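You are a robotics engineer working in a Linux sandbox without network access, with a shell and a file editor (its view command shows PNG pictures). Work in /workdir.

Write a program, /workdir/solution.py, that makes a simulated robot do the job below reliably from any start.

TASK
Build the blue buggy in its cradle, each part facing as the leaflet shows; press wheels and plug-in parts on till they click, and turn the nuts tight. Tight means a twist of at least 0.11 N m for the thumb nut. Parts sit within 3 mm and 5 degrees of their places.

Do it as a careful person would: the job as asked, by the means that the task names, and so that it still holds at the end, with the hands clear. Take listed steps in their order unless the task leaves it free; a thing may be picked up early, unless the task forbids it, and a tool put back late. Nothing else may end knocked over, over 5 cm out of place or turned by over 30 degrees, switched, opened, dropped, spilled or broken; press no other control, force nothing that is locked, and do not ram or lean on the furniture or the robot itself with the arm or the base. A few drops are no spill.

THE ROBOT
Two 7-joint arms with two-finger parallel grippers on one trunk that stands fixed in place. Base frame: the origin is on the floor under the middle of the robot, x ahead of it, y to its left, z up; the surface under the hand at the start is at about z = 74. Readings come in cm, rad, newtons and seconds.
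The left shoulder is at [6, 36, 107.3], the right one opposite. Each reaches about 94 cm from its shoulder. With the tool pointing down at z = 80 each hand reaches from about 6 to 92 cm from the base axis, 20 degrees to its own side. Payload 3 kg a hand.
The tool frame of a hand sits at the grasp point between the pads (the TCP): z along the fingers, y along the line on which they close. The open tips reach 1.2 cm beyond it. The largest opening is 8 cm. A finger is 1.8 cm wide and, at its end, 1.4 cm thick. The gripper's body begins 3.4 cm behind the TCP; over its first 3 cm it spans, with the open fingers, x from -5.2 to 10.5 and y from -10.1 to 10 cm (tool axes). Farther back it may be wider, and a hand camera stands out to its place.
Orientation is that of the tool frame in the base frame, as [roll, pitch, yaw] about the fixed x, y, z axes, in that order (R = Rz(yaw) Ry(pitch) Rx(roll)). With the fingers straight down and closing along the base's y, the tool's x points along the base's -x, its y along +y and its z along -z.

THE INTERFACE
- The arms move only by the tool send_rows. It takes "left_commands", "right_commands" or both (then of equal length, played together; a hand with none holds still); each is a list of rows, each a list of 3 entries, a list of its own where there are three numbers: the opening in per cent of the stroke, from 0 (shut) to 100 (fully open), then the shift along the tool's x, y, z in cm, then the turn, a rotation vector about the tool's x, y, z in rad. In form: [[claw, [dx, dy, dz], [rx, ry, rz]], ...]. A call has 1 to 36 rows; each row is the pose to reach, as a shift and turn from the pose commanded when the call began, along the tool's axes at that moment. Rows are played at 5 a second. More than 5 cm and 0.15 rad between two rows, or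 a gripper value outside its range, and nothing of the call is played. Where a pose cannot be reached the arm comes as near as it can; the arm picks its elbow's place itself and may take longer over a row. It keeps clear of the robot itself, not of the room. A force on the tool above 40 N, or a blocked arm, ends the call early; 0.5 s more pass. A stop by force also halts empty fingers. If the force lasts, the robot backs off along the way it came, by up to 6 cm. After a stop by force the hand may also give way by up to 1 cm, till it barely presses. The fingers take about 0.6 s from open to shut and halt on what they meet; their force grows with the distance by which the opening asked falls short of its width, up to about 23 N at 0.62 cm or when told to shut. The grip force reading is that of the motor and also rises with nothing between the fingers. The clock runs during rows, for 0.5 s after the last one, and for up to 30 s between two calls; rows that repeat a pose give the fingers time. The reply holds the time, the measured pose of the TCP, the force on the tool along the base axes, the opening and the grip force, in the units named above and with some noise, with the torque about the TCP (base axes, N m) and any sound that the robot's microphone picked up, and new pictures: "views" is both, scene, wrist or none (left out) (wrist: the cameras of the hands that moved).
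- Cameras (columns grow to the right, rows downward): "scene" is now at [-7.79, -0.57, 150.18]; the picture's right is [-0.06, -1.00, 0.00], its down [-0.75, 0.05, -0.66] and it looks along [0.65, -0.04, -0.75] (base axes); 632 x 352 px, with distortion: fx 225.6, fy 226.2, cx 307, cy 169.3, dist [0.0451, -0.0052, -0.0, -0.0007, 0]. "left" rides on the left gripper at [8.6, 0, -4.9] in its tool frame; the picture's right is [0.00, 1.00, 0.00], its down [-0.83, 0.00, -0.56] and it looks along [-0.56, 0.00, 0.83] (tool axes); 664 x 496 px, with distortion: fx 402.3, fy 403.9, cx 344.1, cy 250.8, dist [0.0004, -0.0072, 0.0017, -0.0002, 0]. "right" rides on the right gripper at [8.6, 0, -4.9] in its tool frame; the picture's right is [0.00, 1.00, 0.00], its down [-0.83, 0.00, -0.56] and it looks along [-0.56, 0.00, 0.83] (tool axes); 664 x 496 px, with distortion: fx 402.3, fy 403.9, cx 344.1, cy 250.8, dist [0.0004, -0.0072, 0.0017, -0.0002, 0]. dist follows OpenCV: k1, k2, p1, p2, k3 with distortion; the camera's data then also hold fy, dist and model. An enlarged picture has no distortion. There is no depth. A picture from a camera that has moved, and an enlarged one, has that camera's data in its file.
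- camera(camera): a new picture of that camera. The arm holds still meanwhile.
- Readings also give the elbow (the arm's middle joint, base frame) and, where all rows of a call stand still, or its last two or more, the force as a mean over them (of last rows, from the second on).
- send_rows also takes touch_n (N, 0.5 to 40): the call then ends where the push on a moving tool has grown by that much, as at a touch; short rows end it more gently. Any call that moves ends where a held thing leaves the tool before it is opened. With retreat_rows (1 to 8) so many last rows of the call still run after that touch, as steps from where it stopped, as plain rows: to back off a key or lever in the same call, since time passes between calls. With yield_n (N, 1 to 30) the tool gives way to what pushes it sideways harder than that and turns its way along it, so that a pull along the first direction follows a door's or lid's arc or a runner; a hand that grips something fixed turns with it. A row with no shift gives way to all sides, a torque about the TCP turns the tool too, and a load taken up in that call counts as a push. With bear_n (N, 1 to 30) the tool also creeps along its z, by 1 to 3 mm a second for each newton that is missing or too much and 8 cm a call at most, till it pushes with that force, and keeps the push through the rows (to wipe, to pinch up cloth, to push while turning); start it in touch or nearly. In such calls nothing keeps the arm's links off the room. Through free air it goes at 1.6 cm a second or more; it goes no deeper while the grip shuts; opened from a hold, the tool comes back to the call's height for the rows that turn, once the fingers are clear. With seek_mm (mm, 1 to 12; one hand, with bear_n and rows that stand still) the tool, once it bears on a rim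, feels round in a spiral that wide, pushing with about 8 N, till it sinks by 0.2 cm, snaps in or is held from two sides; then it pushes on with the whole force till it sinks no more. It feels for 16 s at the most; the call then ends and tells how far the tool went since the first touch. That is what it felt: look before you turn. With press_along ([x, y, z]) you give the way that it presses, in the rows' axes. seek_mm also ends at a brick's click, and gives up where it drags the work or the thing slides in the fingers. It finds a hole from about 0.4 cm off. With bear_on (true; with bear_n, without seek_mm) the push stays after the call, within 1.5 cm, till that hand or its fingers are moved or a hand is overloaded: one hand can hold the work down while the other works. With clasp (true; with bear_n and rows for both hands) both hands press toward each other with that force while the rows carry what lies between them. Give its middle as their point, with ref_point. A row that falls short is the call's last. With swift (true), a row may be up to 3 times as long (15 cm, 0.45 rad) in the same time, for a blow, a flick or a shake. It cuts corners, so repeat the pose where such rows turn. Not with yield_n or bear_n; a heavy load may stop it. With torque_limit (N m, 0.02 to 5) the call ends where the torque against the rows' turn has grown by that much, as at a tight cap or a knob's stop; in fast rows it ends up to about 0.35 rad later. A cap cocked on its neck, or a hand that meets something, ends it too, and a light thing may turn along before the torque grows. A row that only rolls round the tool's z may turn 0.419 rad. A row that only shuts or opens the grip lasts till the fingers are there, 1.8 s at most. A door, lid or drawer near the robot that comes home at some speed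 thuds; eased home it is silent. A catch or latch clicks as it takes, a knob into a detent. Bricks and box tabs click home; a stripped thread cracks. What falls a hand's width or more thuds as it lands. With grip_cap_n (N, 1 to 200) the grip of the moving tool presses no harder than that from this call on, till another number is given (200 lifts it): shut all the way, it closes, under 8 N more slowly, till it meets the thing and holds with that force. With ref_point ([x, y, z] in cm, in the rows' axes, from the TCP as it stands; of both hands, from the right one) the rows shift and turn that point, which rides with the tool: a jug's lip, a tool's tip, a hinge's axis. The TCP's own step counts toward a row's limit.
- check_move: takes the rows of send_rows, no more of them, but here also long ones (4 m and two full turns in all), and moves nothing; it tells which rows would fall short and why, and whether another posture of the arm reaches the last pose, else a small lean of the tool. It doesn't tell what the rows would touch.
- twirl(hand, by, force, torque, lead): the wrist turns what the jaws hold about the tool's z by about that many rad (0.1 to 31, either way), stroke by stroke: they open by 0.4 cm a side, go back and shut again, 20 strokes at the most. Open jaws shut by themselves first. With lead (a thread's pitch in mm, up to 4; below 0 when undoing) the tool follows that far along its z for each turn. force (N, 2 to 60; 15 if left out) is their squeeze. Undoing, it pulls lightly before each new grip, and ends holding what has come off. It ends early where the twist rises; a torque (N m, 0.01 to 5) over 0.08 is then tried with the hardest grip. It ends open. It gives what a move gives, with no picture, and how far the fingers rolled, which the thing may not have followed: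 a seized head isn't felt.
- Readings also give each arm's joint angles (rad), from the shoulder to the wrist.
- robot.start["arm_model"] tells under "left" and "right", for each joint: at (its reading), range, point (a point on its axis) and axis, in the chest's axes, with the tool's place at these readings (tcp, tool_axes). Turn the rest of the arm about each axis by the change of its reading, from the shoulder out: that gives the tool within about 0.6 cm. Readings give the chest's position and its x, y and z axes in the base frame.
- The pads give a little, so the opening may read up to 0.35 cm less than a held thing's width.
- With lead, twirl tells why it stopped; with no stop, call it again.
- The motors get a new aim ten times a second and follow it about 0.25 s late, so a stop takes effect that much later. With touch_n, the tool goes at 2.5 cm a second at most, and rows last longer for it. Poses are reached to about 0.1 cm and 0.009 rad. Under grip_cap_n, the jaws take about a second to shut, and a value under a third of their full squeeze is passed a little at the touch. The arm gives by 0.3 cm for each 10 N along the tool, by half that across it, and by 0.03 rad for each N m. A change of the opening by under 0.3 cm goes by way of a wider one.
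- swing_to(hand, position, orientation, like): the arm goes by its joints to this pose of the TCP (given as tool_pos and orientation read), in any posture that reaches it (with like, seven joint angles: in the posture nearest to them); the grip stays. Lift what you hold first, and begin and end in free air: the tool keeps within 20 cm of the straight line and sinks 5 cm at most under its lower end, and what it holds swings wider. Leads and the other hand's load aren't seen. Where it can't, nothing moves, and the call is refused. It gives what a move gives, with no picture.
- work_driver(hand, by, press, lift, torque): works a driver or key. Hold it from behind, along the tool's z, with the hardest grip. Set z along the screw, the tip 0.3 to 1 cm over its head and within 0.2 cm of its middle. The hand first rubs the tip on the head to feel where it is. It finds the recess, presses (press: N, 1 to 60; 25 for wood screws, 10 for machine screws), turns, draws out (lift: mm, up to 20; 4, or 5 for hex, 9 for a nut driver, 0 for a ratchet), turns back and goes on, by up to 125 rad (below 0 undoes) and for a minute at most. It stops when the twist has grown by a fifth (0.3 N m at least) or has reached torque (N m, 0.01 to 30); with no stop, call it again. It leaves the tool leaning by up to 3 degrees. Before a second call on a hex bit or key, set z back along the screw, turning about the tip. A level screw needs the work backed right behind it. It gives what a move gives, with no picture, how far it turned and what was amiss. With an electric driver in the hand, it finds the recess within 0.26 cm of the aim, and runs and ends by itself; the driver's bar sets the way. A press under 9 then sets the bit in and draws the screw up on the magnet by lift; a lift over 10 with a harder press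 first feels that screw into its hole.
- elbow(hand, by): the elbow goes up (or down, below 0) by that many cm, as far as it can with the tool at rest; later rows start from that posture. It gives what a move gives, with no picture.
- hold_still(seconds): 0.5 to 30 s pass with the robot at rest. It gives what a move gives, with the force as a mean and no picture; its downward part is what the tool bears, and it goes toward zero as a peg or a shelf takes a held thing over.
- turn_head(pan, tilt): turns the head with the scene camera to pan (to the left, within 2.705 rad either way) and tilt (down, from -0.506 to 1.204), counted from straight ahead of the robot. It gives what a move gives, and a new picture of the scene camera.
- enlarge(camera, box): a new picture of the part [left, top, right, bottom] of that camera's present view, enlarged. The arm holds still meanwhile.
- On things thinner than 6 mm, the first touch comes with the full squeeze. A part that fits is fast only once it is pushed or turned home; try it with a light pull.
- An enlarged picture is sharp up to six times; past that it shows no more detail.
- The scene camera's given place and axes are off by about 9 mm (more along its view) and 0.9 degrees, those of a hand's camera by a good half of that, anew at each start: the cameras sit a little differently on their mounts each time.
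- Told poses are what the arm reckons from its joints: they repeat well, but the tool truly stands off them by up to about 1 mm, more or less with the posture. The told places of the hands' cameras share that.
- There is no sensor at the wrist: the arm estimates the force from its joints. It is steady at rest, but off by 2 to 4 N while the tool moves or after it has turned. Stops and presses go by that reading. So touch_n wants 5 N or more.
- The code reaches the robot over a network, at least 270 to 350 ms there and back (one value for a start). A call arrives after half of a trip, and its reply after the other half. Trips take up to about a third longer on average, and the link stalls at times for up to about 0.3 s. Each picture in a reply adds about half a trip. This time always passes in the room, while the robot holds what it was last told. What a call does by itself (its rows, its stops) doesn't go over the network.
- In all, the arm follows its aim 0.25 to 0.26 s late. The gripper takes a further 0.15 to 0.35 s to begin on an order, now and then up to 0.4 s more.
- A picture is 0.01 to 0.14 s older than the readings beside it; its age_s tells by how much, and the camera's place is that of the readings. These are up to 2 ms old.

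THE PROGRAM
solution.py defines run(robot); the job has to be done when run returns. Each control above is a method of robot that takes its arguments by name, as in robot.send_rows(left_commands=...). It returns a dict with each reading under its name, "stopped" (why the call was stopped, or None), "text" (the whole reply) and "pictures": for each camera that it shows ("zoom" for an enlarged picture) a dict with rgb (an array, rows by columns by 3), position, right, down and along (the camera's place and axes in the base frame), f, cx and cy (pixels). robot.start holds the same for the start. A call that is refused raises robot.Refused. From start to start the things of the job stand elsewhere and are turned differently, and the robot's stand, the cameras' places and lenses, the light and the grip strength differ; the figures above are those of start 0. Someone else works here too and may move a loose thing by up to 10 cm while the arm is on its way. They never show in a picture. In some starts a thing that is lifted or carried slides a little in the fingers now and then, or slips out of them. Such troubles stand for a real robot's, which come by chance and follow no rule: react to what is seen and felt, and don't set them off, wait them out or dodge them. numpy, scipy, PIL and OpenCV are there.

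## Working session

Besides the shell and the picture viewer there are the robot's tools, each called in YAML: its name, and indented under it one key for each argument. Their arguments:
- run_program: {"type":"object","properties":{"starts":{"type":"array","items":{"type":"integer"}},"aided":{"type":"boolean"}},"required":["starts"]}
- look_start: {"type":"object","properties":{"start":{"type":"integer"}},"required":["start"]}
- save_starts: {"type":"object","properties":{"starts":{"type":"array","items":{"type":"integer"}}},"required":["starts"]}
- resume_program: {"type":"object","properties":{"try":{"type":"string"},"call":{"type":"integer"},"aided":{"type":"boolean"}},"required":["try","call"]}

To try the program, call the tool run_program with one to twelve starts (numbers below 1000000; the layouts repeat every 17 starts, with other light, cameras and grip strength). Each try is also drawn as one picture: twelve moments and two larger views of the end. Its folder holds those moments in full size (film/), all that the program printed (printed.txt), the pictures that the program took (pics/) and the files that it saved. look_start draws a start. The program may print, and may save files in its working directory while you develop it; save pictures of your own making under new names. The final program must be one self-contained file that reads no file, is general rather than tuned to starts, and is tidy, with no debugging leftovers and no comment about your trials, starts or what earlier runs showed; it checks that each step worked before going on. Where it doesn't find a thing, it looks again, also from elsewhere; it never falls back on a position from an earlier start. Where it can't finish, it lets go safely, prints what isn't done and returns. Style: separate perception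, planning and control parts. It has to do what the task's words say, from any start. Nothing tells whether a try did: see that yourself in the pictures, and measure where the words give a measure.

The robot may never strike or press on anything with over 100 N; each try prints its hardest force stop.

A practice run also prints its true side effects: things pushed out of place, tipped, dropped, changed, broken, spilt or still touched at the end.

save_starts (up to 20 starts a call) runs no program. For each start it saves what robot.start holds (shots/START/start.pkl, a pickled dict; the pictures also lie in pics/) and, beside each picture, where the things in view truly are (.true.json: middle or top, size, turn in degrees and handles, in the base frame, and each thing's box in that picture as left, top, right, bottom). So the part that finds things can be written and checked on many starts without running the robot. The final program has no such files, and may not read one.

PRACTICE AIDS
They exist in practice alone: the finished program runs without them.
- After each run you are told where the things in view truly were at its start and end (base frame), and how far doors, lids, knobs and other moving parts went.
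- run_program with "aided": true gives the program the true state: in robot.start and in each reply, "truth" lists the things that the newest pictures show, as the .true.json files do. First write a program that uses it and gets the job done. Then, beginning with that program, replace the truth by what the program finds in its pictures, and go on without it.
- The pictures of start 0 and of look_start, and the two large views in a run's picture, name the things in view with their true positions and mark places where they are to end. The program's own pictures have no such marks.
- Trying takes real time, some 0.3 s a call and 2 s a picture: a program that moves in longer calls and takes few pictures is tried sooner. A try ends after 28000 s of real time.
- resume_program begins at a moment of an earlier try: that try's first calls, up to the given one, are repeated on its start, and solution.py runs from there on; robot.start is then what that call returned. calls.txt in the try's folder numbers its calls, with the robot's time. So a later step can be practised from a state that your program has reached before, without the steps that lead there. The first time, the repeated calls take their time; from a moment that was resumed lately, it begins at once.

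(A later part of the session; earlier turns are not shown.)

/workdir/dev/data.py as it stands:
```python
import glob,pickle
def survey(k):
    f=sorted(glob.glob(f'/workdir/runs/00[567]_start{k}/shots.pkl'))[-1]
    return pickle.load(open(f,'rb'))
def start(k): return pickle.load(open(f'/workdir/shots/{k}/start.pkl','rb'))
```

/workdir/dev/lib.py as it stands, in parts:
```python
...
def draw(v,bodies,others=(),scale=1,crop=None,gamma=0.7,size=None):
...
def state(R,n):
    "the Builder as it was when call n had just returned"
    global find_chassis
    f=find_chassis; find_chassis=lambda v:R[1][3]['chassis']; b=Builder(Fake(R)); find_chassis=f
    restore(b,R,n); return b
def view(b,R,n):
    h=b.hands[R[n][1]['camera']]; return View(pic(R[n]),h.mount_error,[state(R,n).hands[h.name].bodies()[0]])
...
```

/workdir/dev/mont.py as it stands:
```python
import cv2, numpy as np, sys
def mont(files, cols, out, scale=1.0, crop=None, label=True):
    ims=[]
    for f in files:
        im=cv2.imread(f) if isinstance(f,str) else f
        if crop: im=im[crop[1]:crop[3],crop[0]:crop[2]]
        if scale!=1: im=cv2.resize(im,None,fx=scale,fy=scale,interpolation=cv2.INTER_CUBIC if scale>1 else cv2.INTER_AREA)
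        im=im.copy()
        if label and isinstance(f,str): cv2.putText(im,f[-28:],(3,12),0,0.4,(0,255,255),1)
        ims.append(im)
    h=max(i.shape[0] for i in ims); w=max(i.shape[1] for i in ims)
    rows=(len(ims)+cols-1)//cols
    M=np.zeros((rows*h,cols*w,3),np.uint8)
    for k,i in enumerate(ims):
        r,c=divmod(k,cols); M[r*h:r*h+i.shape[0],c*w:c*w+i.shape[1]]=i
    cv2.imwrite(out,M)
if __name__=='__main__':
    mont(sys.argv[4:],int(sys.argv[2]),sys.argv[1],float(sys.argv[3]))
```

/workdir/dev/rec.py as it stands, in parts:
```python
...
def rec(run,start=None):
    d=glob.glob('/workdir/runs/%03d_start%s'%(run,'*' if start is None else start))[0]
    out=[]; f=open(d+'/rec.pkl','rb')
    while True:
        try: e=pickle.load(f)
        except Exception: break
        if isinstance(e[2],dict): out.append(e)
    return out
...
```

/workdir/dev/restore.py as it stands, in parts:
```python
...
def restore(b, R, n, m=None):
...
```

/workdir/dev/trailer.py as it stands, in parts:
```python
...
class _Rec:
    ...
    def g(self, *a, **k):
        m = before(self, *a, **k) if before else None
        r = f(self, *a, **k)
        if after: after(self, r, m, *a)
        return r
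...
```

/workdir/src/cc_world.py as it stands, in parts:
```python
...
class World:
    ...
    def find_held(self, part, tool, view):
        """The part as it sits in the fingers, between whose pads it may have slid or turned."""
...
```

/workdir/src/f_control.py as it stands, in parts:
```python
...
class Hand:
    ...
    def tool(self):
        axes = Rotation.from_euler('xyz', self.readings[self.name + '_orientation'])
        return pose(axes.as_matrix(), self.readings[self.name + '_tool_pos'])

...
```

View /workdir/dev/v.png

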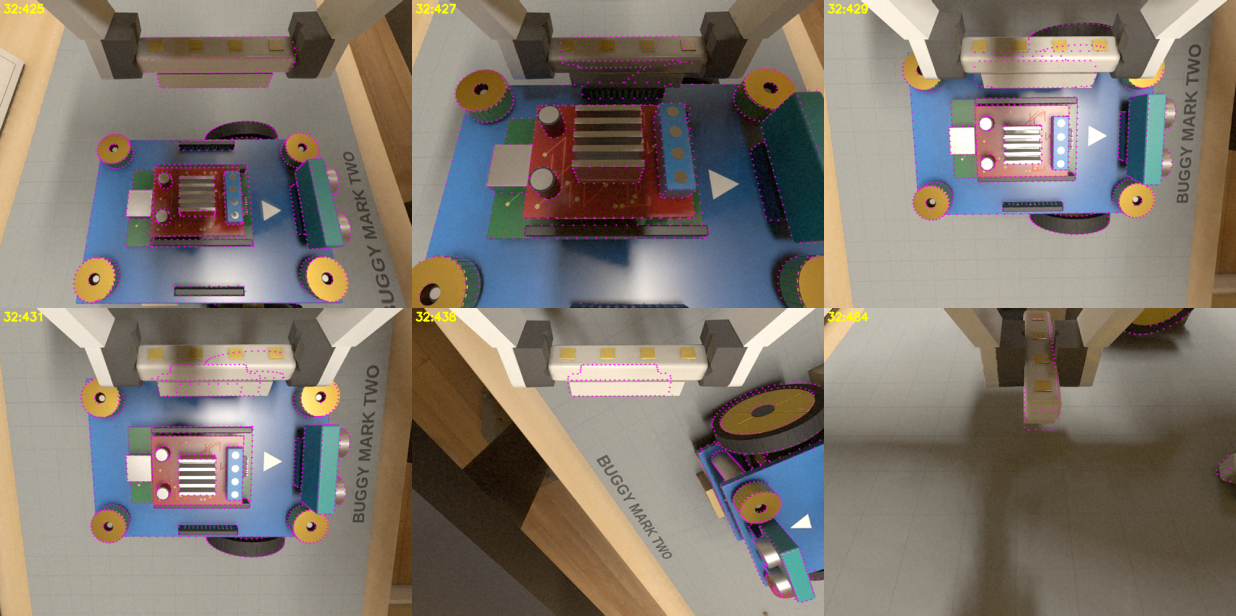

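```bash
cd /workdir && cat src/c_perception.py
```

```text
# ======================================================================================
# Perception
# ======================================================================================

TINT_TICKS = np.arange(-2.6, 1.4, 0.1), np.arange(-0.6, 0.8, 0.02), np.arange(-0.6, 0.6, 0.02)
MAT_COLOUR = np.array([1.02, 1, 0.98])
# A mount that is fitted from afar misplaces things near the fingers by this much (camera axes, to be added).
NEAR_BIAS = 0, -0.1, 0.06
SIGHTS = sphere_points(160)
LEVEL_SLACK = 0.5, 0.5, 0.04, 0.005, 0.005, 0.3


@functools.cache
def likelihoods():
    """The likelihood of each tint (rows) under each paint (columns), and last under the best of them."""
    light, *chroma = (grid.ravel() for grid in np.meshgrid(*TINT_TICKS, indexing='ij'))
    columns = []
    for mean_light, light_spread, *mean_chroma, spread in PAINTS.values():
        strength, hue = np.linalg.norm(mean_chroma), unit(np.add(mean_chroma, 0.01))
        off = np.transpose(chroma) - mean_chroma
        narrow = 0.004 + 0.04 * strength + 0.01 * np.exp(-light)
        wide = narrow + spread
        misfit = (((light - mean_light) / light_spread) ** 2 + (off @ hue / wide) ** 2
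                  + (off @ [hue[1], -hue[0]] / narrow) ** 2)
        columns.append((1 + misfit / 6) ** -4.5 / (light_spread * wide * narrow))
    return np.ascontiguousarray(np.transpose(columns + [np.max(columns, 0)]), np.float32)


def log_colour(paint):
    light, _, red, green, _ = PAINTS[paint]
    return light + np.log([1 + 2 * red + green, 1 - red + green, 1 - red - 2 * green])


def shown_edges(shape, eye, sharp):
    """Points and directions of the edges that show from eye; a crease shows if rounded by less than sharp."""
    sight = unit(eye - shape.edges[:, :3])
    a, b = dot(shape.edges[:, 6:9], sight), dot(shape.edges[:, 9:12], sight)
    solid = shape.edges[:, 13].astype(int)
    rim = a * b < 0
    crease = (np.minimum(a, b) > 0.12) & (shape.edges[:, 12] < np.where(np.isin(solid, shape.rods), 0.06, sharp))
    keep = rim | crease & (shape.paints[solid] != PAINT_NAMES.index('black'))
    edges, sight, rim, solid = shape.edges[keep], sight[keep], rim[keep], solid[keep]
    outward, across = unit(edges[:, 6:9] + edges[:, 9:12]), unit(np.cross(edges[:, 3:6], sight))
    across *= np.sign(dot(across, outward))[:, None]
    points = edges[:, :3] + edges[:, 12:13] * np.where(rim[:, None], across, outward)
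    shown = np.ones(len(points), bool)
    for aside in 0.015, -0.015:
        depths = shape.cast(eye, unit(points + aside * across - eye))
        depths[np.arange(len(points)), solid] = np.inf
        blends = np.isfinite(depths.min(1)) & (shape.paints[depths.argmin(1)] == shape.paints[solid])
        shown &= (depths.min(1) > np.linalg.norm(points - eye, axis=1) - 0.06) & ~(blends & rim & (aside > 0))
    return points[shown], edges[shown, 3:6]


@functools.cache
def contours(shape, count=48):
    """For each line of sight: points spread over the edges that show of a shape, and their directions."""
    edges = [np.hstack(shown_edges(shape, shape.middle + 40 * sight, 0.3)) for sight in SIGHTS]
    return np.float32([rows[np.int32(np.arange(count) * len(rows) / count)] for rows in edges])


@functools.cache
def appearance(shape, count=96):
    """For each line of sight: points spread evenly over what shows of a shape, their paints, and its area."""
    points, paints, areas = [], [], []
    spread = (np.arange(1, 5 * count)[:, None] * [0.7548777, 0.5698403]) % 1 - 0.5
    for sight in SIGHTS:
        plane = turn(aligning(Z, sight))[:3, :2]
        size = np.ptp(shape.corners @ plane, axis=0)
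        eye = shape.middle + 1e3 * sight
        rays = unit(shape.middle + spread * size @ plane.T - eye)
        depths = shape.cast(eye, rays)
        hits = np.flatnonzero(np.isfinite(depths.min(1)))
        chosen = np.resize(hits, count)
        points.append(eye + rays[chosen] * depths[chosen].min(1)[:, None])
        paints.append(shape.paints[depths[chosen].argmin(1)])
        areas.append(size.prod() * len(hits) / len(rays))
    return np.float32(points), np.array(paints), np.array(areas)


class View:
    """One picture, freed of distortion, with its camera's pose and the hand in front of it."""

    CELL = 4

    def __init__(self, picture, mount_error=np.eye(4), hand=()):
        self.focal, self.centre, self.hand = picture['f'], np.float32([picture['cx'], picture['cy']]), list(hand)
        self.rgb = picture['rgb']
        self.size = np.array(self.rgb.shape[1::-1])
        if 'dist' in picture:
            bent, straight = (np.array([[self.focal, 0, self.centre[0]], [0, f, self.centre[1]], [0, 0, 1]])
                              for f in (picture['fy'], self.focal))
            maps = cv2.initUndistortRectifyMap(bent, np.array(picture['dist']), None, straight, self.size, cv2.CV_32F)
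            self.rgb = cv2.remap(self.rgb, *maps, cv2.INTER_CUBIC, borderMode=cv2.BORDER_REPLICATE)
        axes = Rotation.from_matrix(np.c_[picture['right'], picture['down'], picture['along']])
        self.told = pose(axes.as_matrix(), picture['position'])
        self.pose = self.told @ mount_error
        self.radiance = cv2.GaussianBlur((np.float32(self.rgb) / 100) ** 1.6, (0, 0), 0.8)
        self.tints = self.depth = self.backdrop = None

    @property
    def eye(self):
        return self.pose[:3, 3]

    def local(self, points):
        return (points - self.eye) @ self.pose[:3, :3]

    def pixels(self, local):
        return self.centre + self.focal * local[..., :2] / np.maximum(local[..., 2:], 0.1)

    def project(self, points):
        return self.pixels(self.local(points))

    def contains(self, pixels, border=0):
        inside = (pixels >= border) & (pixels < self.size - 1 - border)
        return inside[..., 0] & inside[..., 1]

    def expect(self, bodies):
        """Works out how well the known bodies explain each pixel, and how far away they are."""
        cells = np.stack(np.meshgrid(*(np.arange(1.5, n, self.CELL) for n in self.size)), -1)
        rays = unit(np.insert((cells - self.centre) / self.focal, 2, 1, -1)) @ self.pose[:3, :3].T
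        depth, paint = (a.reshape(rays.shape[:2]) for a in first_hits(bodies, self.eye, rays.reshape(-1, 3)))
        hand = cv2.erode(first_hits(self.hand, self.eye, rays.reshape(-1, 3))[0].reshape(depth.shape), None, iterations=3)
        paint[hand < depth] = -1
        self.depth = np.minimum(depth, hand) * (rays @ self.pose[:3, 2])
        if self.tints is None:
            self.tints = self.read_tints(paint)
        paint, table = np.uint8(paint % (len(PAINTS) + 1)), likelihoods()
        low, high = cv2.erode(paint, None), cv2.dilate(paint, None)
        blend = np.where(low == high, paint, PAINT_NAMES.index('steel'))
        nearby = [table[self.tints, cv2.resize(p, self.size, interpolation=cv2.INTER_NEAREST)] for p in (paint, low, high, blend)]
        self.backdrop = np.max(nearby, 0) + 0.015 * table[self.tints, -1]

    def read_tints(self, paint):
        """The tint of each pixel, with the light that falls on the nearby mat or wood taken out."""
        colour = cv2.GaussianBlur(np.float32(self.rgb) + 2, (0, 0), 0.8)
        coarse, paint = np.log(colour[2::self.CELL, 2::self.CELL][2::5, 2::5]), paint[2::5, 2::5]
        light = np.full(coarse.shape, np.nan, np.float32)
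        for name in 'mat', 'wood':
            shown = paint == PAINT_NAMES.index(name)
            light[shown] = coarse[shown] - log_colour(name)
        known = np.isfinite(light[..., 0])
        if known.sum() < 20:
            light[:] = np.median(coarse) + np.log(MAT_COLOUR)
        else:
            width = int(np.clip(0.5 * self.focal / np.median(self.depth[2::5, 2::5][known]), 5, 21)) | 1
            usual = np.median(light[known], 0)
            light[~(np.ptp(light - usual, axis=2) < 0.25)] = usual
            light = ndimage.median_filter(light, (width, width, 1))
        red, green, blue = cv2.split(colour / cv2.resize(np.exp(cv2.blur(light, (3, 3))), self.size))
        total = red + green + blue
        values = np.log(total / 3), (red - green) / total, (green - blue) / total
        steps = [np.rint((v - t[0]) / (t[1] - t[0])).astype(int) for v, t in zip(values, TINT_TICKS)]
        return np.int32(np.ravel_multi_index(steps, [len(t) for t in TINT_TICKS], mode='clip'))

    def evidence(self, local, paints):
        """From -1 to 1, how much likelier these paints are at these points than the known bodies; 0 if hidden."""
        pixels = self.pixels(local)
        inside = self.contains(pixels)
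        u, v = (np.int32(pixels[..., k] + 0.5) * inside for k in (0, 1))
        ours, theirs = likelihoods()[self.tints[v, u], paints], self.backdrop[v, u]
        shown = inside & (local[..., 2] < self.depth[v // self.CELL, u // self.CELL] + 0.3)
        return shown * (ours - theirs) / (ours + theirs)

    def shows(self, point):
        return bool(self.evidence(self.local(point), 0))

    def find_edges(self, pixels, normals, reach):
        """How far along each normal the likeliest edge lies (pixels), and how clear it is (0 to 1)."""
        step = max(0.5, reach / 10)
        offsets = np.arange(-14, 15) * step
        lines = pixels[:, None] + normals[:, None] * offsets[:, None]
        profile = sum(cv2.remap(self.radiance, np.float32(lines + aside * normals[:, None, ::-1] * [1, -1]), None,
                                cv2.INTER_LINEAR, borderMode=cv2.BORDER_REPLICATE) for aside in (-1.5, 0, 1.5)) / 3
        jump = np.linalg.norm(profile[:, 4:] + profile[:, 3:-1] - profile[:, 1:-3] - profile[:, :-4], axis=2)
        before, here, after, offsets = jump[:, :-2], jump[:, 1:-1], jump[:, 2:], offsets[3:-3]
        contrast = here ** 2 / (0.02 + profile[:, 3:-3].mean(2))
        clarity = ((here > before) & (here >= after)) * contrast / (contrast + 0.03)
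        best = np.arange(len(pixels)), (clarity * np.exp(-(offsets / reach) ** 2)).argmax(1)
        fine = 0.5 * (before - after)[best] / np.minimum((before - 2 * here + after)[best], -1e-9)
        return offsets[best[1]] + step * np.clip(fine, -0.5, 0.5), clarity[best]


def outline(body, view, others):
    """Points on the edges of a body that a view should show, and the directions of these edges."""
    eye = apply(inverse(body.pose), view.eye)
    points, tangents = shown_edges(body.shape, eye, min(0.3, 5 * np.linalg.norm(eye) / view.focal))
    points, tangents = apply(body.pose, points), tangents @ body.pose[:3, :3].T
    depth = first_hits(others + view.hand, view.eye, unit(points - view.eye))[0]
    shown = view.contains(view.project(points), 5) & (depth > np.linalg.norm(points - view.eye, axis=1) - 0.1)
    return points[shown], tangents[shown]


@dataclass
class Fit:
    """How a set of bodies matched the pictures."""
    agreement: float
    information: np.ndarray


def fit_edges(bodies, views, others=(), reach=0.4, slack=(0.5, 0.3), axes=np.eye(3)):
    """Moves the bodies as one till their outlines lie on the edges in the views.

    slack is how far their place and their turn may be off beforehand, as two numbers or as six along axes.
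    """
    root = np.kron(np.eye(2), axes) / np.repeat(slack, 6 // len(slack))
    stiffness, moved = root @ root.T, np.zeros(6)
    for width in np.geomspace(reach, 0.1, 3 + round(2 * np.log2(reach / 0.1))):
        pivot, rows = bodies[0].middle, [np.zeros((0, 9))]
        for view, body in itertools.product(views, bodies):
            points, tangents = outline(body, view, [b for b in [*bodies, *others] if b is not body])
            if len(points):
                local = view.local(points)
                pixels, scale = view.pixels(local), view.focal / local[:, 2]
                normals = unit(view.project(points + 0.01 * tangents) - pixels)[:, ::-1] * [1, -1]
                offset, clarity = view.find_edges(pixels, normals, max(2, width * np.median(scale)))
                push = np.c_[normals, -dot(normals, local[:, :2]) / local[:, 2]] @ view.pose[:3, :3].T
                rows.append(np.c_[push, np.cross(points - pivot, push), offset / scale, clarity, np.hypot(0.7 / scale, 0.025)])
        rows = np.vstack(rows)
        J, (offset, clarity, noise), step = rows[:, :6], rows[:, 6:].T, np.zeros(6)
        for tolerance in width * np.array([1, 0.6, 0.4, 0.3]):
            weight = clarity / (2 * noise * (1 + ((offset - J @ step) / np.hypot(tolerance, noise)) ** 2)) ** 2
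            information = J.T @ (J * weight[:, None])
            step = np.linalg.solve(information + stiffness, J.T @ (weight * offset) - stiffness @ moved)
        moved += step
        for body in bodies:
            body.pose = nudged(shift(pivot), step) @ shift(-pivot) @ body.pose
    return Fit(np.sum(clarity * np.exp(-((offset - J @ step) / (2 * noise)) ** 2)) / (len(J) + 5), information)


def seen_from(view, shape, poses):
    """For each pose: the line of sight, and the turn (transposed) and shift into the camera's axes."""
    seen = np.float32(inverse(view.pose) @ poses)
    R, p = seen[:, :3, :3], seen[:, None, :3, 3]
    return ((-(p @ R)[:, 0] - shape.middle) @ SIGHTS.T).argmax(1), R.transpose(0, 2, 1), p


def paint_score(shape, views, poses):
    """For each pose, the share of the shape for which the views speak, less that against which they speak."""
    points, paints, areas = appearance(shape)
    score = np.zeros(len(poses))
    for view in views:
        sight, R, p = seen_from(view, shape, poses)
        score += areas[sight] * view.evidence(points[sight] @ R + p, paints[sight]).mean(1)
    return score / (areas.mean() * len(views))


class Sketch:
    """The directions of the edges that a view shows round a spot, as doubled angles."""

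    SCALE = 10

    def __init__(self, view, spot, radius):
        self.view, self.half = view, int(radius * self.SCALE)
        self.zoom = self.SCALE * view.local(spot)[2] / view.focal
        self.offset = np.float32(self.half - self.zoom * view.project(spot))
        patch = cv2.warpAffine(cv2.GaussianBlur(np.float32(view.rgb), (0, 0), 0.7 / self.zoom),
                               np.c_[self.zoom * np.eye(2), self.offset], (2 * self.half + 1,) * 2,
                               borderMode=cv2.BORDER_REPLICATE)
        down, right = np.gradient(np.log(patch + 25), axis=(0, 1))
        doubled = ((right + 1j * down) ** 2).sum(2)
        self.field = ndimage.gaussian_filter(doubled / (np.abs(doubled) + 0.0025), 1.0)

    def score(self, shape, poses, edges=None):
        """For each pose, how well the shape's edges (or the given ones) follow those of the picture, up to 1."""
        sight, R, p = seen_from(self.view, shape, poses)
        edges = contours(shape)[sight] if edges is None else np.float32(edges)
        local, tangents = edges[..., :3] @ R + p, edges[..., 3:] @ R
        way = (tangents[..., :2] * local[..., 2:] - local[..., :2] * tangents[..., 2:]).view(np.complex64)[..., 0] ** 2
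        cell = np.clip(np.int32(self.view.pixels(local) * self.zoom + self.offset + 0.5), 0, 2 * self.half)
        return -np.mean((self.field[cell[..., 1], cell[..., 0]] * way.conj()).real / (np.abs(way) + 1e-9), 1)


def rating(shape, spot, views):
    """A quick function that rates rows of poses near a spot by paints and edges."""
    sketches = [Sketch(view, spot, 2 * shape.radius + 3) for view in views]
    return lambda poses: paint_score(shape, views, poses) + 2 * np.mean([s.score(shape, poses) for s in sketches], 0)


def climb(shape, poses, rate, spread, relief=None, rounds=7, tries=40):
    """Improves each pose's rating by ever smaller random steps; on a relief the shape also sinks."""
    random = np.random.default_rng(0)
    for scale in 0.7 ** np.arange(rounds):
        steps = random.normal(size=(len(poses), tries, 6)) * spread * scale
        steps[:, 0], steps[:, ::2, 3:5] = 0, 0
        near = stirred(np.repeat(poses, tries, 0), shape.middle, steps.reshape(-1, 6))
        near = relief.settle(shape, near) if relief else near
        scores = rate(near)
        heights = (near @ shift(shape.middle))[:, 2, 3].reshape(-1, tries)
        sinking = np.clip(heights[:, :1] - heights, -0.3, 0.15)
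        best = np.arange(len(poses)) * tries + (scores.reshape(-1, tries) + 0.6 * sinking).argmax(1)
        poses = near[best]
    return poses, scores[best]


def search_level(shape, guess, views, extent):
    """The best pose for a shape within extent (x, y and turn about z) of a guess."""
    poses = stirred(guess, shape.middle, level_steps(extent))
    rate = functools.partial(paint_score, shape, views)
    spread = np.array([extent[0], extent[1], 0, 0, 0, 3 * extent[2]]) / 15
    poses, scores = climb(shape, poses[np.argsort(-rate(poses))[:4]], rate, spread)
    return poses[scores.argmax()]


def calibrate(chassis, views):
    """The chassis pose and the cameras' mount errors that bring all views into accord, and how many views each has."""
    measures = []
    for camera, name in enumerate(views):
        for view in views[name]:
            body = Body(CHASSIS, search_level(CHASSIS, chassis, [view], (2.5, 2.5, 0.1)))
            fit = fit_edges([body], [view], reach=0.8, slack=(2, 0.1))
            if fit.agreement > 0.45:
                floor = np.diag(np.repeat([0.03, 0.002], 3) ** 2)
                whiten = np.linalg.inv(np.linalg.cholesky(np.linalg.inv(fit.information) + floor))
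                measures.append((camera, view.told, inverse(view.pose) @ body.pose @ shift(CHASSIS.middle), whiten))

    def unpack(x):
        return nudged(chassis, x[:6]), [nudged(np.eye(4), step) for step in x[6:].reshape(-1, 6)]

    def misfit(x):
        found, mounts = unpack(x)
        middle = found @ shift(CHASSIS.middle)
        level = [(found[2, 3] + TABLE_LEVEL - TABLE_HEIGHT) / 0.1, *found[:2, 2] / 0.002]
        return np.concatenate([whiten @ step_between(middle, told @ mounts[camera] @ seen)
                               for camera, told, seen, whiten in measures]
                              + [level, x[6:] / np.resize(np.repeat([0.5, 0.01], 3), len(x) - 6)])

    found, mounts = unpack(optimize.least_squares(misfit, np.zeros(6 + 6 * len(views)), loss='soft_l1', x_scale='jac').x)
    mounts = [shift(NEAR_BIAS) @ mount for mount in mounts]
    return found, dict(zip(views, mounts)), np.bincount([measure[0] for measure in measures], minlength=len(views))


class Relief:
    """The heights of known bodies over the part of the table where the kit lies."""

    STEP = 0.25

    def __init__(self, bodies, centre):
        self.corner = centre[:2] - (21, 54)
        self.grid = np.stack(np.mgrid[0:54:self.STEP, 0:108:self.STEP], -1) + self.corner
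        eye = centre + 1e4 * Z
        rays = unit(np.insert(self.grid, 2, centre[2], -1) - eye)
        depth, paint = (a.reshape(rays.shape[:2]) for a in first_hits(bodies, eye, rays.reshape(-1, 3)))
        paper = paint == PAINT_NAMES.index('paper')
        self.open = ~ndimage.binary_dilation(paper, iterations=4)
        heights = np.where(paper | (paint < 0), TABLE_HEIGHT, eye[2] + depth * rays[..., 2])
        self.heights = cv2.erode(np.float32(heights), None)

    def height(self, points):
        cell = np.clip(np.int32((points[..., :2] - self.corner) / self.STEP + 0.5), 0, np.array(self.heights.shape) - 1)
        return self.heights[cell[..., 0], cell[..., 1]]

    def settle(self, shape, poses):
        """The poses, raised or lowered till the shape just rests on the relief."""
        feet = shape.feet @ poses[:, :3, :3].transpose(0, 2, 1) + poses[:, None, :3, 3]
        poses[:, 2, 3] += (self.height(feet) - feet[..., 2]).max(1)
        return poses

    def spots(self, kind, views):
        """Places where the views show unexplained paint of this kind, the likeliest first."""
        size = 0.35 * np.median(kind.shape.high - kind.shape.low) / self.STEP
        response = 0
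        for lift in 0.7, 1.6, 3.2:
            points = np.float32(np.dstack([self.grid, self.heights + lift]))
            votes = np.array([view.evidence(view.local(points), PAINT_NAMES.index(kind.paint)) for view in views])
            share = np.float32(np.maximum(votes, 0).sum(0) / (np.count_nonzero(votes, 0) + 0.7)) ** 2 * self.open
            response = np.maximum(response, cv2.GaussianBlur(share, (0, 0), size) - 0.9 * cv2.GaussianBlur(share, (0, 0), 2.5 * size))
        peaks = (response == ndimage.maximum_filter(response, int(2 * size) + 7)) & (response > 0.01) & self.open
        return np.dstack([self.grid, self.heights + 1])[peaks][np.argsort(-response[peaks])]


def distinct(kind, poses, scores, count):
    """The best poses that differ from each other in place or turn, whatever the part's symmetry."""
    chosen, scores, middles = [], np.array(scores), (poses @ shift(kind.shape.middle))[:, :3, 3]
    while len(chosen) < count and np.isfinite(scores.max()):
        best = scores.argmax()
        chosen.append(poses[best])
        alike = np.einsum('nij,tij->nt', poses[:, :3, :3], (poses[best] @ kind.twins)[:, :3, :3]).max(1)
        near = np.linalg.norm(middles - middles[best], axis=1) < 0.45 * kind.shape.radius
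        scores[near & (alike > 1 + 2 * np.cos(35 * DEG))] = -np.inf
    return np.array(chosen)


@dataclass(eq=False)
class Part(Body):
    """A part of the kit as it was seen, and how sure that is."""
    kind: Kind = None
    quality: float = 0.0
    examined: bool = False

    @property
    def level(self):
        return np.abs(self.pose[2, :3]).max() > np.cos(2 * DEG)

    @property
    def upright(self):
        ups = [1, *self.kind.twins[:, 2, 2], *(seat[2, 2] for seat in self.kind.seats)]
        return np.max(np.multiply(ups, self.pose[2, 2])) > np.cos(2 * DEG)


def judge(part, views, others, **options):
    """Fits a part to the views and rates the match of its edges and its paints."""
    agreement = fit_edges([part], views, others, **options).agreement
    part.quality = agreement + 0.25 * np.tanh(2 * paint_score(part.shape, views, part.pose[None])[0])
    return part


def levelled(shape, T):
    """The pose turned about the shape's middle till the nearest of its axes is upright."""
    axis = T[:3, np.abs(T[2, :3]).argmax()]
    return stirred(T, shape.middle, np.r_[0, 0, 0, aligning(axis * np.sign(axis[2]), Z)][None])[0]


def right_way_up(part, views):
    """The part, turned over if its lettering says so. Where none shows, it is taken to stand upright."""
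    if not part.kind.lettering:
        return part
    evidence = 0.01 * part.pose[2, 2]
    length, side, _ = part.shape.high
    x, z = np.meshgrid(np.linspace(-0.7, 0.7, 60) * length, np.array([3, 1, -1, -3]) * part.kind.lettering)
    for view, face in itertools.product(views, part.pose @ part.kind.twins):
        points = apply(face, np.dstack([x, np.full(x.shape, side), z]))
        pixels, facing = np.float32(view.project(points)), unit(view.eye - points.mean((0, 1))) @ face[:3, 1]
        if facing > 0.15 and view.contains(pixels).all():
            light = np.log(cv2.remap(view.radiance, pixels, None, cv2.INTER_LINEAR).sum(2) + 0.01)
            evidence += facing * np.median([1 / 3, -1, 1, -1 / 3] @ light)
    return part if evidence > 0 else replace(part, pose=part.pose @ OVER)


def judge_lying(kind, T, views, relief, others):
    """Like judge, for a loose part: it lies flat if it can, and leans only where something holds it up."""
    shape, parts = kind.shape, []
    flat = Part(shape, relief.settle(shape, levelled(shape, T)[None])[0], kind)
    under = relief.height(flat.middle + (flat.corners - flat.middle) * np.linspace(0, 1.3, 6)[:, None, None])
    if flat.corners[:, 2].min() - under[:2].max() < 0.1:
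        parts.append(judge(flat, views, others, slack=LEVEL_SLACK))
    if not parts or parts[0].quality < 0.75 or np.ptp(under) > 0.2:
        parts.append(judge(Part(shape, T, kind), views, others))
        parts[-1].quality -= 0.05
    for part in parts:
        part.quality -= max(0, *(overlap(part, body) - 0.25 for body in others)) + 0.03 * (not part.upright)
    return right_way_up(max(parts, key=lambda part: part.quality), views)


def recognise(kind, spot, views, relief, others):
    """The likeliest pose for a part of this kind that lies, any way up, near a spot."""
    shape = kind.shape
    views = [view for view in views if view.shows(spot + Z)]
    views = sorted(views, key=lambda view: -view.focal / view.local(spot)[2])[:5]
    if not views:
        return Part(shape, shift(spot), kind)
    others = [body for body in others if np.linalg.norm(body.middle - spot) < 8 + shape.radius + body.shape.radius]
    ups = [up for up in itertools.product((0, 1, -1), repeat=3) if 0 < np.count_nonzero(up) < 3]
    turns = np.concatenate([spins(12) @ turn(aligning(unit(up) + 1e-6, Z)) for up in ups])
    stride = 0.25 + 0.16 * shape.radius
    poses = np.concatenate([shift(spot + stride * np.array([x, y, 0])) @ turns @ shift(-shape.middle)
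                            for x in (0, 1, -1) for y in (0, 1, -1)])
    rate = rating(shape, spot, views)
    scores, upright, spread = rate(relief.settle(shape, poses)), poses[:, 2, 2] > 0.99, np.repeat([0.5 * stride, 0.18], 3)
    anyhow = climb(shape, distinct(kind, poses, scores, 12), rate, spread, relief)
    standing = climb(shape, distinct(kind, poses[upright], scores[upright], 3), rate, spread * [1, 1, 0, 0, 0, 1], relief)
    parts = [judge_lying(kind, T, views, relief, others) for T in (*distinct(kind, *anyhow, 4), *distinct(kind, *standing, 1))]
    return max(parts, key=lambda part: part.quality)
```

```bash
cd /workdir && cat dev/t26.py dev/restore.py dev/rec.py; python - <<'EOF'
import glob,re
for d in sorted(glob.glob('runs/01[789]_*')):
    kind=None
    for l in open(d+'/log.txt'):
        w=l.split()+['']*4
        if w[2]=='PLAN': kind=w[3]+' '+' '.join(re.findall(r'lean\d+ w[\d.]+',l))
        if w[2]=='held':
            nums=[[float(x) for x in g.split()] for g in re.findall(r'\[([-\d. e]+)\]',l)]
            if max(map(abs,nums[0]))>0.3 or max(map(abs,nums[1]))>4: print(d[5:],kind,l.strip()[:110])
EOF
```

```text
exec(open('/workdir/dev/lib.py').read())
run=int(sys.argv[1])
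for d in sorted(glob.glob('/workdir/runs/%03d_start*'%run)):
    k=int(d.rpartition('start')[2]); R=rec(run,k); E={'left':[],'right':[]}; M={}
    for n in range(1,len(R)-1):
        if R[n][0]=='camera':
            h=R[n][1]['camera']; err,op,load=R[n+1][3]['hands'][h]; M[h]=err
            if load:
                r=[e[2] for e in R[:n] if 'clock' in e[2]][-1]; T=pose(Rotation.from_euler('xyz',r[h+'_orientation']).as_matrix(),r[h+'_tool_pos'])
                m=apply(T@inverse(load[1]),K[load[0]].shape.middle); t=[np.array(c) for c,_,_ in truth(R,n,load[0])]
                if t:
                    e=min((m-c for c in t),key=np.linalg.norm)
                    if np.linalg.norm(e)<0.4: E[h].append(e@T[:3,:3])
    for h in E:
        if E[h]: print(k,h[0],len(E[h]),np.mean(E[h],0),np.std(E[h],0),'mount',M[h][:3,3],rotvec_of(M[h])/DEG)
def decode(r): return dict(r, pictures={k: dict(p, rgb=cv2.imdecode(p['rgb'], 1)) for k, p in r.get('pictures', {}).items()})
def restore(b, R, n, m=None):
    S = R[n if m is None else m][3]; w = b.world; K = {k.name: k for k in KINDS}
    w.board = S['board']; w.buggy = [Body(CHASSIS, S['chassis'])] + [Part(K[k].shape, T, K[k]) for k, T in S['buggy']]
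    for x in w.buggy: x.pose = pose(Rotation.from_matrix(x.pose[:3, :3]).as_matrix(), x.pose[:3, 3])
    w.leaflet = [Body(LEAFLET if a else LEAFLET_BASE, T) for a, T in S['leaflet']]; w.filled = [K[k].seats[i] for k, i in S['filled']]
    w.loose = [Part(K[k].shape, T, K[k], q, e) for k, T, q, e in S['loose']]; b.stance = Stance(S['active'])
    for name, (err, opening, load) in S['hands'].items():
        h = b.hands[name]; h.mount_error, h.opening = err, opening
        if load: h.kind, h.grip = K[load[0]], Grip(load[1], load[2])
    for e in R[:n + 1]: h.readings.update(e[2])
import pickle,cv2,glob,numpy as np
def rec(run,start=None):
    d=glob.glob('/workdir/runs/%03d_start%s'%(run,'*' if start is None else start))[0]
    out=[]; f=open(d+'/rec.pkl','rb')
    while True:
        try: e=pickle.load(f)
        except Exception: break
        if isinstance(e[2],dict): out.append(e)
    return out
def pic(e):
    p=list(e[2]['pictures'].values())[-1]; return dict(p,rgb=cv2.imdecode(p['rgb'],1))
def show(R,a,b):
    for i in range(a,min(b+1,len(R))):
        n,kw,r=R[i]; h=kw.get('hand') or kw.get('camera') or ('left' if 'left_commands' in kw else 'right')
        rows=kw.get(h+'_commands'); o={k:v for k,v in kw.items() if not k.endswith('commands') and k not in('hand','like','position','orientation','camera')}
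        if 'clock' in r: print(i,'%.1f'%r['clock'],n[:5],h[0],(len(rows),round(rows[-1][0]),np.round(rows[-1][1],2).tolist(),np.round(rows[-1][2],2).tolist()) if rows else '',o or '','P',r[h+'_tool_pos'],r[h+'_orientation'],'F',r[h+'_force'],'T',r[h+'_wrist_torque'][2],'g',r[h+'_finger_gap'],r[h+'_grasp_force'],(r['stopped'] or '')[:60])
if __name__=='__main__':
    import sys; a=list(map(int,sys.argv[1:])); show(rec(a[0],a[1]),a[2],a[3])
017_start15 nut lean0 w2.0 lean13 w2.0 296 740s held [-0.1 0.06 0.48] [0.1 -1.2 -0. ] q [0.28 0.93] err [0.01 -0.1 0.03]
018_start32 nut lean0 w2.0 lean3 w2.0 199 479s held [-0.05 0.11 -0.35] [0.4 -1. -0.1] q [0.42 0.97] err [0.25 -0.17 0.13]
019_start17 battery lean11 w2.4 lean11 w2.4 70 156s held [1.44 0.01 0.12] [0.3 -2.3 -1. ] q [0.65 0.86] err [-0.24 0.05 0.08]
019_start20 strip lean0 w5.6 lean0 w5.6 305 644s held [-1.08 0. 0.55] [-0. 35.3 0. ] q [0.71 0.8 ]
019_start20 strip lean0 w5.6 lean0 w5.6 310 652s held [1.28 0.08 -0.67] [0.1 42.1 0.2] q [0.58 0.99]
019_start32 strip lean11 w5.6 lean11 w5.6 427 1201s held [-2.6 0.05 1.33] [-0. -31.6 0. ] q [0.65 0.73]
019_start32 strip lean11 w5.6 lean11 w5.6 429 1204s held [0.7 -0.05 0.69] [0. -0.6 0.4] q [0.64 0.88]
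019_start32 strip lean11 w5.6 lean11 w5.6 431 1207s held [-1.8 0.03 1.29] [0.2 -41.3 -0.1] q [0.79 0.9 ]
019_start32 strip lean11 w5.6 lean11 w5.6 438 1221s held [-0.35 -0.01 0.3 ] [-0.2 1. 0.1] q [0.85 0.94]
019_start32 strip lean0 w1.1 lean0 w1.1 552 1476s held [1.26 0.04 1.83] [0.4 31.1 0.7] q [0.4 0.74]
```

```bash
cd /workdir && awk '$1>=44 && $1<=78' runs/019_start17/log.txt | cut -c1-150; echo; awk '$1>=155 && $1<=215' runs/019_start32/log.txt | cut -c1-150; python - <<'EOF'
import sys; sys.path.insert(0,'dev')
import re
s=open('dev/rec.py').read().replace("n,kw,r=R[i];","n,kw,r=R[i][:3];"); open('dev/rec.py','w').write(s)
EOF
python dev/rec.py 19 32 159 163; python dev/rec.py 19 32 202 206; python dev/rec.py 19 32 384 388;  python dev/rec.py 19 32 547 554
```

```text
45 109s buggy 0.76 [-0.18 -0.01 0.11] [-0.1 -0.1 -0.2]
45 109s seated motor [-0.04 0.01 0.08] [0. -0. 0.6] q0.99
46 111s PLAN motor [51.5 -12.4 76.7] [180 0 -1] q0.89 | l lean11 w1.9 c0.7 | l lean11 w1.9 c1.0 [-0.7 -3.58] 1s
49 116s confirm True motor [51.4 -12.3 76.8] [180 0 0] q0.89 err[-0.23 -0.05 -0.14] [-0.15 0.04 0.02] [0. 0. 0.7] q [0.99 1. ]
51 121s gap 1.81 40.1
54 124s held [0.02 0.09 -0.05] [0. -0.5 0.4] q [0.81 0.83] err [-0.22 -0.02 -0.07]
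54 124s buggy 0.73 [-0.2 -0.01 0.07] [-0.1 -0.1 -0.2]
56 126s held [0.01 0.01 -0.04] [-0. -0.2 -0.1] q [0.74 0.75] err [-0.26 -0.01 -0.05]
56 126s buggy 0.69 [-0.23 -0.03 0.1 ] [-0.1 -0.1 -0.2]
57 130s send_rows stopped in row 9 (left hand): TOUCH F [-0.6, 0.3, -0.2]
58 136s send_rows stopped in row 8 (left hand): it sank and bears again, or is held from two sides F [-1.3, 2.0, 1.0]
58 136s SEEK [0.23 -0.07 -0.89] [-0.4 -0.3 -1.3] stopped in row 8 (left hand): it sank and bears again, or is held from two sides; the commanded pose 
58 136s push True [0.23 -0.02 -0.12] [-0.3 -0.3 -1. ] dF [-1.6 2.4 1. ]
61 140s buggy 0.70 [-0.17 -0.07 0.11] [-0.1 -0.1 -0. ]
61 140s seated motor [0.01 0.02 0.03] [0.2 -0.1 -0.7] q0.98
62 142s PLAN battery [45.2 7.4 77.4] [0 0 74] q0.71 | l lean11 w2.4 c0.5 | l lean11 w2.4 c0.5 [0. 0.] 1s
65 146s confirm True battery [45.1 7.2 77.4] [0 0 73] q0.71 err[0.13 1.09 -0.04] [-0.05 -0.25 0. ] [0. -0. -0.8] q [0.79 0.81]
67 152s gap 2.35 39.9
70 156s held [1.44 0.01 0.12] [0.3 -2.3 -1. ] q [0.65 0.86] err [-0.24 0.05 0.08]
70 156s buggy 0.76 [-0.1 0.01 0.07] [-0.1 -0.1 0. ]
72 159s held [0.01 0.01 0.05] [-0.1 2.3 -0.1] q [1.02 1.07] err [-0.24 -0.01 0.04]
72 159s buggy 0.71 [-0.1 0.01 0.13] [-0.1 -0.1 0.2]
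74 161s held [0.04 0.04 0.01] [0. 0. 0.] q [1.06 1.06] err [-0.31 0.07 0.03]
74 161s buggy 0.70 [-0.12 0.02 0.11] [-0.1 -0.1 0.1]
75 166s push True [-0. -0. 0.03] [-0.1 0. 0.3] dF [1.8 -0.2 2.7]
78 169s buggy 0.70 [-0.12 -0.01 0.11] [-0.1 -0.1 0.1]
78 169s seated battery [0.03 0. 0.04] [0. 0.1 0.2] q1.10

156 310s buggy 0.68 [0.05 0.02 0.01] [0.2 -0.1 0.1]
156 310s seated deck [-0.05 0.07 0.1 ] [-0.2 0.2 0.1] q0.97
156 310s PLAN nut [63.3 10.6 76.3] [0 0 162] q0.96 | r lean0 w2.0 c0.2 | r lean0 w2.0 c0.1 [-5.8 -3.6] 1s
159 315s confirm True nut [63.3 10.8 76.3] [0 0 162] q0.96 err[-0.04 0.05 -0.11] [-0. 0.16 0.01] [0. -0. -0.] q [1.01 1.03]
161 320s gap 1.9 27.8
162 322s TROUBLE the nut slipped from the fingers
170 337s found nut [63.2 10.5 76.3] [0 0 120] q1.04 err[-0.09 -0.06 -0.12]
170 337s stock: missing [] chassis [47.98 0.94 78.33]
170 337s PLAN nut [63.2 10.5 76.3] [0 0 120] q1.04 | r lean0 w2.0 c0.2 | r lean0 w2.0 c0.1 [-5.8 -3.6] 1s
173 343s confirm True nut [63.3 10.6 76.3] [0 0 120] q1.04 err[0.01 0.01 -0.11] [0.1 0.08 0.01] [-0. -0. 0.] q [1.01 1.04]
175 348s gap 1.9 28.0
179 353s held [0. 0.04 -0.04] [0.1 -0.1 0. ] q [0.99 1. ] err [0.02 0.04 -0.08]
179 353s buggy 0.74 [0.01 0.06 0.05] [0.1 -0.1 0.2]
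181 355s held [0.07 0.03 0.07] [0. -0.1 -0. ] q [1.02 1.02] err [-0.09 0.05 -0.06]
181 355s buggy 0.75 [0.01 0.03 0.04] [0.1 -0.1 0.2]
182 359s send_rows stopped in row 11 (right hand): TOUCH F [-1.7, 0.4, 1.1]
182 359s push True [-0.02 0.03 0.38] [0.3 -0.1 0. ] dF [0.1 -1.7 1.5]
195 484s twirl the twist at the wrist rose to the torque asked for F [-2.1, 0.0, -0.2] 5.707
197 486s buggy 0.86 [0.09 0.06 0.06] [0.2 -0.1 -1.1]
197 486s seated nut [-0.02 -0.02 0.05] [0.3 -0. -0. ] q0.92
197 486s PLAN nut [70.9 35.2 74.3] [0 0 -163] q0.95 | l lean0 w2.0 c0.3 | l lean0 w2.0 c0.1 [5.8 3.6] 1s
201 496s confirm True nut [71. 35.3 74.3] [0 0 -163] q0.95 err[0.23 -0.02 -0.25] [0.12 0.08 0.02] [0. -0. 0.] q [0.95 0.99]
203 501s gap 1.8 28.1
205 506s swing_to stopped (left hand): the held thing left the tool F [0.9, -1.7, 0.6]
205 506s TROUBLE the nut slipped from the fingers
213 521s found nut [58.7 9.3 76.3] [0 0 -25] q1.05 err[-0.07 -0.08 -0.11]
213 521s stock: missing [] chassis [48.02 0.98 78.39]
160 318.9 send_ r (9, 42, [-0.09, 0.13, 5.0], [-0.0, 0.0, 0.0]) {'touch_n': 8} P [63.27, 10.69, 77.15] [3.136, 0.002, -2.944] F [0.4, -0.9, -2.6] T 0.13 g 3.42 0.0 
161 320.3 send_ r (1, 0, [0.0, 0.0, 0.0], [0.0, 0.0, 0.0]) {'grip_cap_n': 200} P [63.28, 10.7, 77.18] [3.136, 0.002, -2.944] F [0.8, -0.7, -2.6] T 0.16 g 1.9 27.8 
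162 322.0 send_ r (4, 0, [-0.01, 0.02, -5.95], [-0.0, 0.0, -0.0])  P [63.28, 10.72, 83.08] [3.136, 0.0, -2.946] F [0.1, -1.4, -2.0] T -0.04 g 0.0 20.5 
163 323.4 send_ r (1, 10, [0.0, 0.0, 0.0], [0.0, 0.0, 0.0])  P [63.23, 10.76, 83.17] [3.14, -0.002, -2.944] F [0.8, -2.4, -1.8] T -0.05 g 0.8 0.2 
202 499.7 send_ l (9, 42, [-0.12, 0.06, 5.03], [-0.0, 0.0, 0.0]) {'touch_n': 8} P [71.1, 35.24, 75.26] [-3.14, 0.0, -3.11] F [-0.1, -0.9, 2.1] T 0.08 g 3.42 0.1 
203 501.1 send_ l (1, 0, [0.0, 0.0, 0.0], [0.0, 0.0, 0.0]) {'grip_cap_n': 200} P [71.09, 35.24, 75.26] [3.141, 0.0, -3.11] F [-0.2, -1.1, 1.0] T 0.05 g 1.8 28.1 
204 502.9 send_ l (5, 0, [0.0, 0.0, -7.87], [-0.0, -0.0, -0.0])  P [71.01, 35.25, 83.06] [3.141, -0.002, -3.11] F [-0.1, -1.1, -0.4] T 0.06 g 1.8 27.8 
205 505.6 swing l   P [53.92, 4.42, 87.82] [3.138, -0.002, 2.597] F [0.9, -1.7, 0.6] T -0.06 g 0.0 19.9 stopped (left hand): the held thing left the tool; the comma
206 507.8 send_ l (1, 10, [0.0, 0.0, 0.0], [0.0, 0.0, 0.0])  P [53.82, 4.43, 87.81] [3.138, -0.002, 2.597] F [1.2, -1.4, 0.8] T -0.07 g 0.8 0.1 
384 1111.5 send_ r (9, 73, [0.16, 0.08, 5.05], [0.0, -0.0, -0.01]) {'touch_n': 8} P [59.14, -22.26, 78.54] [-3.138, 0.007, 1.794] F [0.4, -1.5, 1.1] T -0.34 g 5.85 0.1 
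385 1113.5 send_ r (1, 0, [0.0, 0.0, 0.0], [0.0, 0.0, 0.0]) {'grip_cap_n': 200} P [59.14, -22.26, 78.54] [-3.138, 0.007, 1.794] F [0.4, -1.2, 1.0] T -0.34 g 4.35 27.6 
386 1115.2 send_ r (4, 0, [-0.04, -0.01, -5.85], [-0.0, 0.0, 0.0])  P [59.09, -22.27, 84.44] [-3.138, 0.007, 1.794] F [-0.6, -1.3, -1.3] T -0.17 g 4.35 28.0 
387 1120.1 swing r   P [47.01, -3.14, 90.37] [3.142, 0.0, -1.004] F [-4.9, 0.3, -1.0] T -0.16 g 0.0 21.7 stopped (right hand): the held thing left the tool; the comm
388 1121.8 send_ r (1, 10, [0.0, 0.0, 0.0], [0.0, 0.0, 0.0])  P [47.06, -3.18, 90.35] [3.142, 0.002, -1.004] F [-4.9, 0.0, -1.3] T -0.13 g 0.8 0.0 
547 1469.1 send_ l (9, 31, [0.01, -0.06, 5.03], [-0.0, 0.01, -0.01]) {'touch_n': 8} P [52.36, 14.34, 77.53] [3.135, -0.002, 1.595] F [0.1, -0.1, 1.0] T 0.02 g 2.48 0.1 
548 1470.6 send_ l (1, 0, [0.0, 0.0, 0.0], [0.0, 0.0, 0.0]) {'grip_cap_n': 200} P [52.36, 14.34, 77.53] [3.135, -0.002, 1.595] F [0.3, -1.0, 0.4] T -0.03 g 1.05 27.7 
549 1472.6 send_ l (6, 0, [0.03, 0.07, -12.74], [-0.0, -0.0, -0.0])  P [52.26, 14.43, 90.29] [3.135, -0.002, 1.595] F [0.8, 1.7, -0.6] T -0.27 g 1.05 27.5 
550 1473.7 swing l   P [52.28, 14.5, 90.25] [-3.138, -0.002, 1.573] F [1.4, 0.7, -0.5] T -0.18 g 1.05 27.8 
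551 1475.5 send_ l (5, 0, [-0.07, 0.0, 10.23], [-0.0, -0.0, 0.0])  P [52.23, 14.38, 80.09] [3.138, 0.005, 1.564] F [0.5, 0.8, 1.1] T -0.16 g 0.0 22.0 
553 1477.1 send_ l (10, 0, [0.48, -0.04, 0.54], [-0.0, -0.54, -0.02]) {'touch_n': 9} P [52.24, 14.42, 80.04] [3.136, 0.002, 1.565] F [-0.3, 1.0, -1.2] T -0.12 g 0.0 21.9 stopped in row 1 (left hand): the held thing left the tool; 
554 1478.5 send_ l (1, 25, [0.0, 0.0, 0.0], [0.0, 0.0, 0.0])  P [52.25, 14.38, 80.05] [3.136, 0.002, 1.564] F [-0.3, 0.2, -2.4] T -0.11 g 2.0 0.1 
```

```bash
cd /workdir && cat > dev/t32.py <<'EOF'
"zoomed overlays of the held part: prior and fit"
exec(open('/workdir/dev/lib.py').read())
ims=[]
for a in sys.argv[2:]:
    run,k,*ns=map(int,a.split(',')); R=rec(run,k)
    for n in ns:
        b=state(R,n); v=view(b,R,n); h=b.hands[R[n][1]['camera']]
        if h.kind: ps=[h.load,b.world.find_held(h.load,h.tool,v)]
        else:
            restore(b,R,n,n+1); ps=[min(b.world.loose,key=lambda p:np.linalg.norm(p.middle-h.tool[:3,3]))]
        for p in ps:
            im=draw(v,[p],size=400,crop=0.3); cv2.putText(im,'%d:%d q%.2f'%(k,n,p.quality),(5,20),0,0.6,(0,255,255),2); ims.append(im[:340])
mont(ims,int(sys.argv[1]),'/workdir/dev/v.png',1)
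EOF
rm dev/v.png; python dev/t32.py 3 19,32,419,425 19,17,340,344; awk '$1>=319' runs/019_start17/log.txt | cut -c1-150
```

```text
319 658s PLAN strip [69.1 3.1 76.4] [0 0 -176] q0.90 | l lean0 w1.1 c1.4 | l lean0 w1.1 c0.6 SPOT 4s
322 666s confirm True strip [69.1 3. 76.4] [0 0 -176] q0.90 [-0. -0.11 0. ] [0. -0. -0.2] q [1.03 1.01]
324 672s gap 1.03 40.3
328 679s held [0.05 0.05 -0. ] [0.4 2.7 -0.1] q [0.67 0.72]
336 695s examine strip [62.1 14.7 76.4] [1 0 -60] q1.00 2 moved 0.16 0.04
336 695s PLAN strip [62.1 14.7 76.4] [1 0 -60] q1.00 | l lean10 w5.6 c0.6 | l lean11 w5.6 c0.4 [0. -4.2] 0s
339 701s confirm True strip [62.1 14.7 76.4] [1 0 -60] q1.00 [-0.07 0. 0.02] [0. 0. 0.] q [0.94 1.01]
341 707s gap 5.5 40.1
344 712s held [0.23 0.02 -0.26] [-0.1 2.7 0.1] q [0.85 0.96]
344 712s buggy 0.77 [0.17 0.07 0.19] [-0.1 -0.1 0.6]
346 715s held [0.07 -0.05 -0.03] [0. -3.4 0. ] q [0.72 0.79]
346 715s buggy 0.76 [0.13 0.05 0.17] [-0.1 -0. 0.5]
348 717s held [0. 0.05 -0. ] [0.1 -0.1 -0.1] q [0.79 0.77]
348 717s buggy 0.77 [0.16 0.06 0.19] [-0.1 -0. 0.5]
349 722s send_rows None heard: snap F [0.6, -0.5, 7.1]
349 722s push True [0.01 -0.03 -0.1 ] [-0.3 0.1 -0.1] dF [7.1 -3.8 12.1]
352 726s buggy 0.75 [0.17 0.02 0.19] [-0.1 -0. 0.6]
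352 726s seated strip [-0. 0. -0.13] [1.9 -0.2 0.5] q0.72
354 732s END real 952s cpu 91sTraceback (most recent call last):
  File "/workdir/dev/t32.py", line 7, in <module>
    b=state(R,n); v=view(b,R,n); h=b.hands[R[n][1]['camera']]
                    ~~~~^^^^^^^
  File "<string>", line 58, in view
KeyError: 'camera'
```

View /workdir/dev/v.png

```text
The path /workdir/dev/v.png does not exist. Please provide a valid path.
```

```bash
cd /workdir && python dev/t32.py 3 19,32,419,425 19,17,339,344
```

```text
(no output)
```

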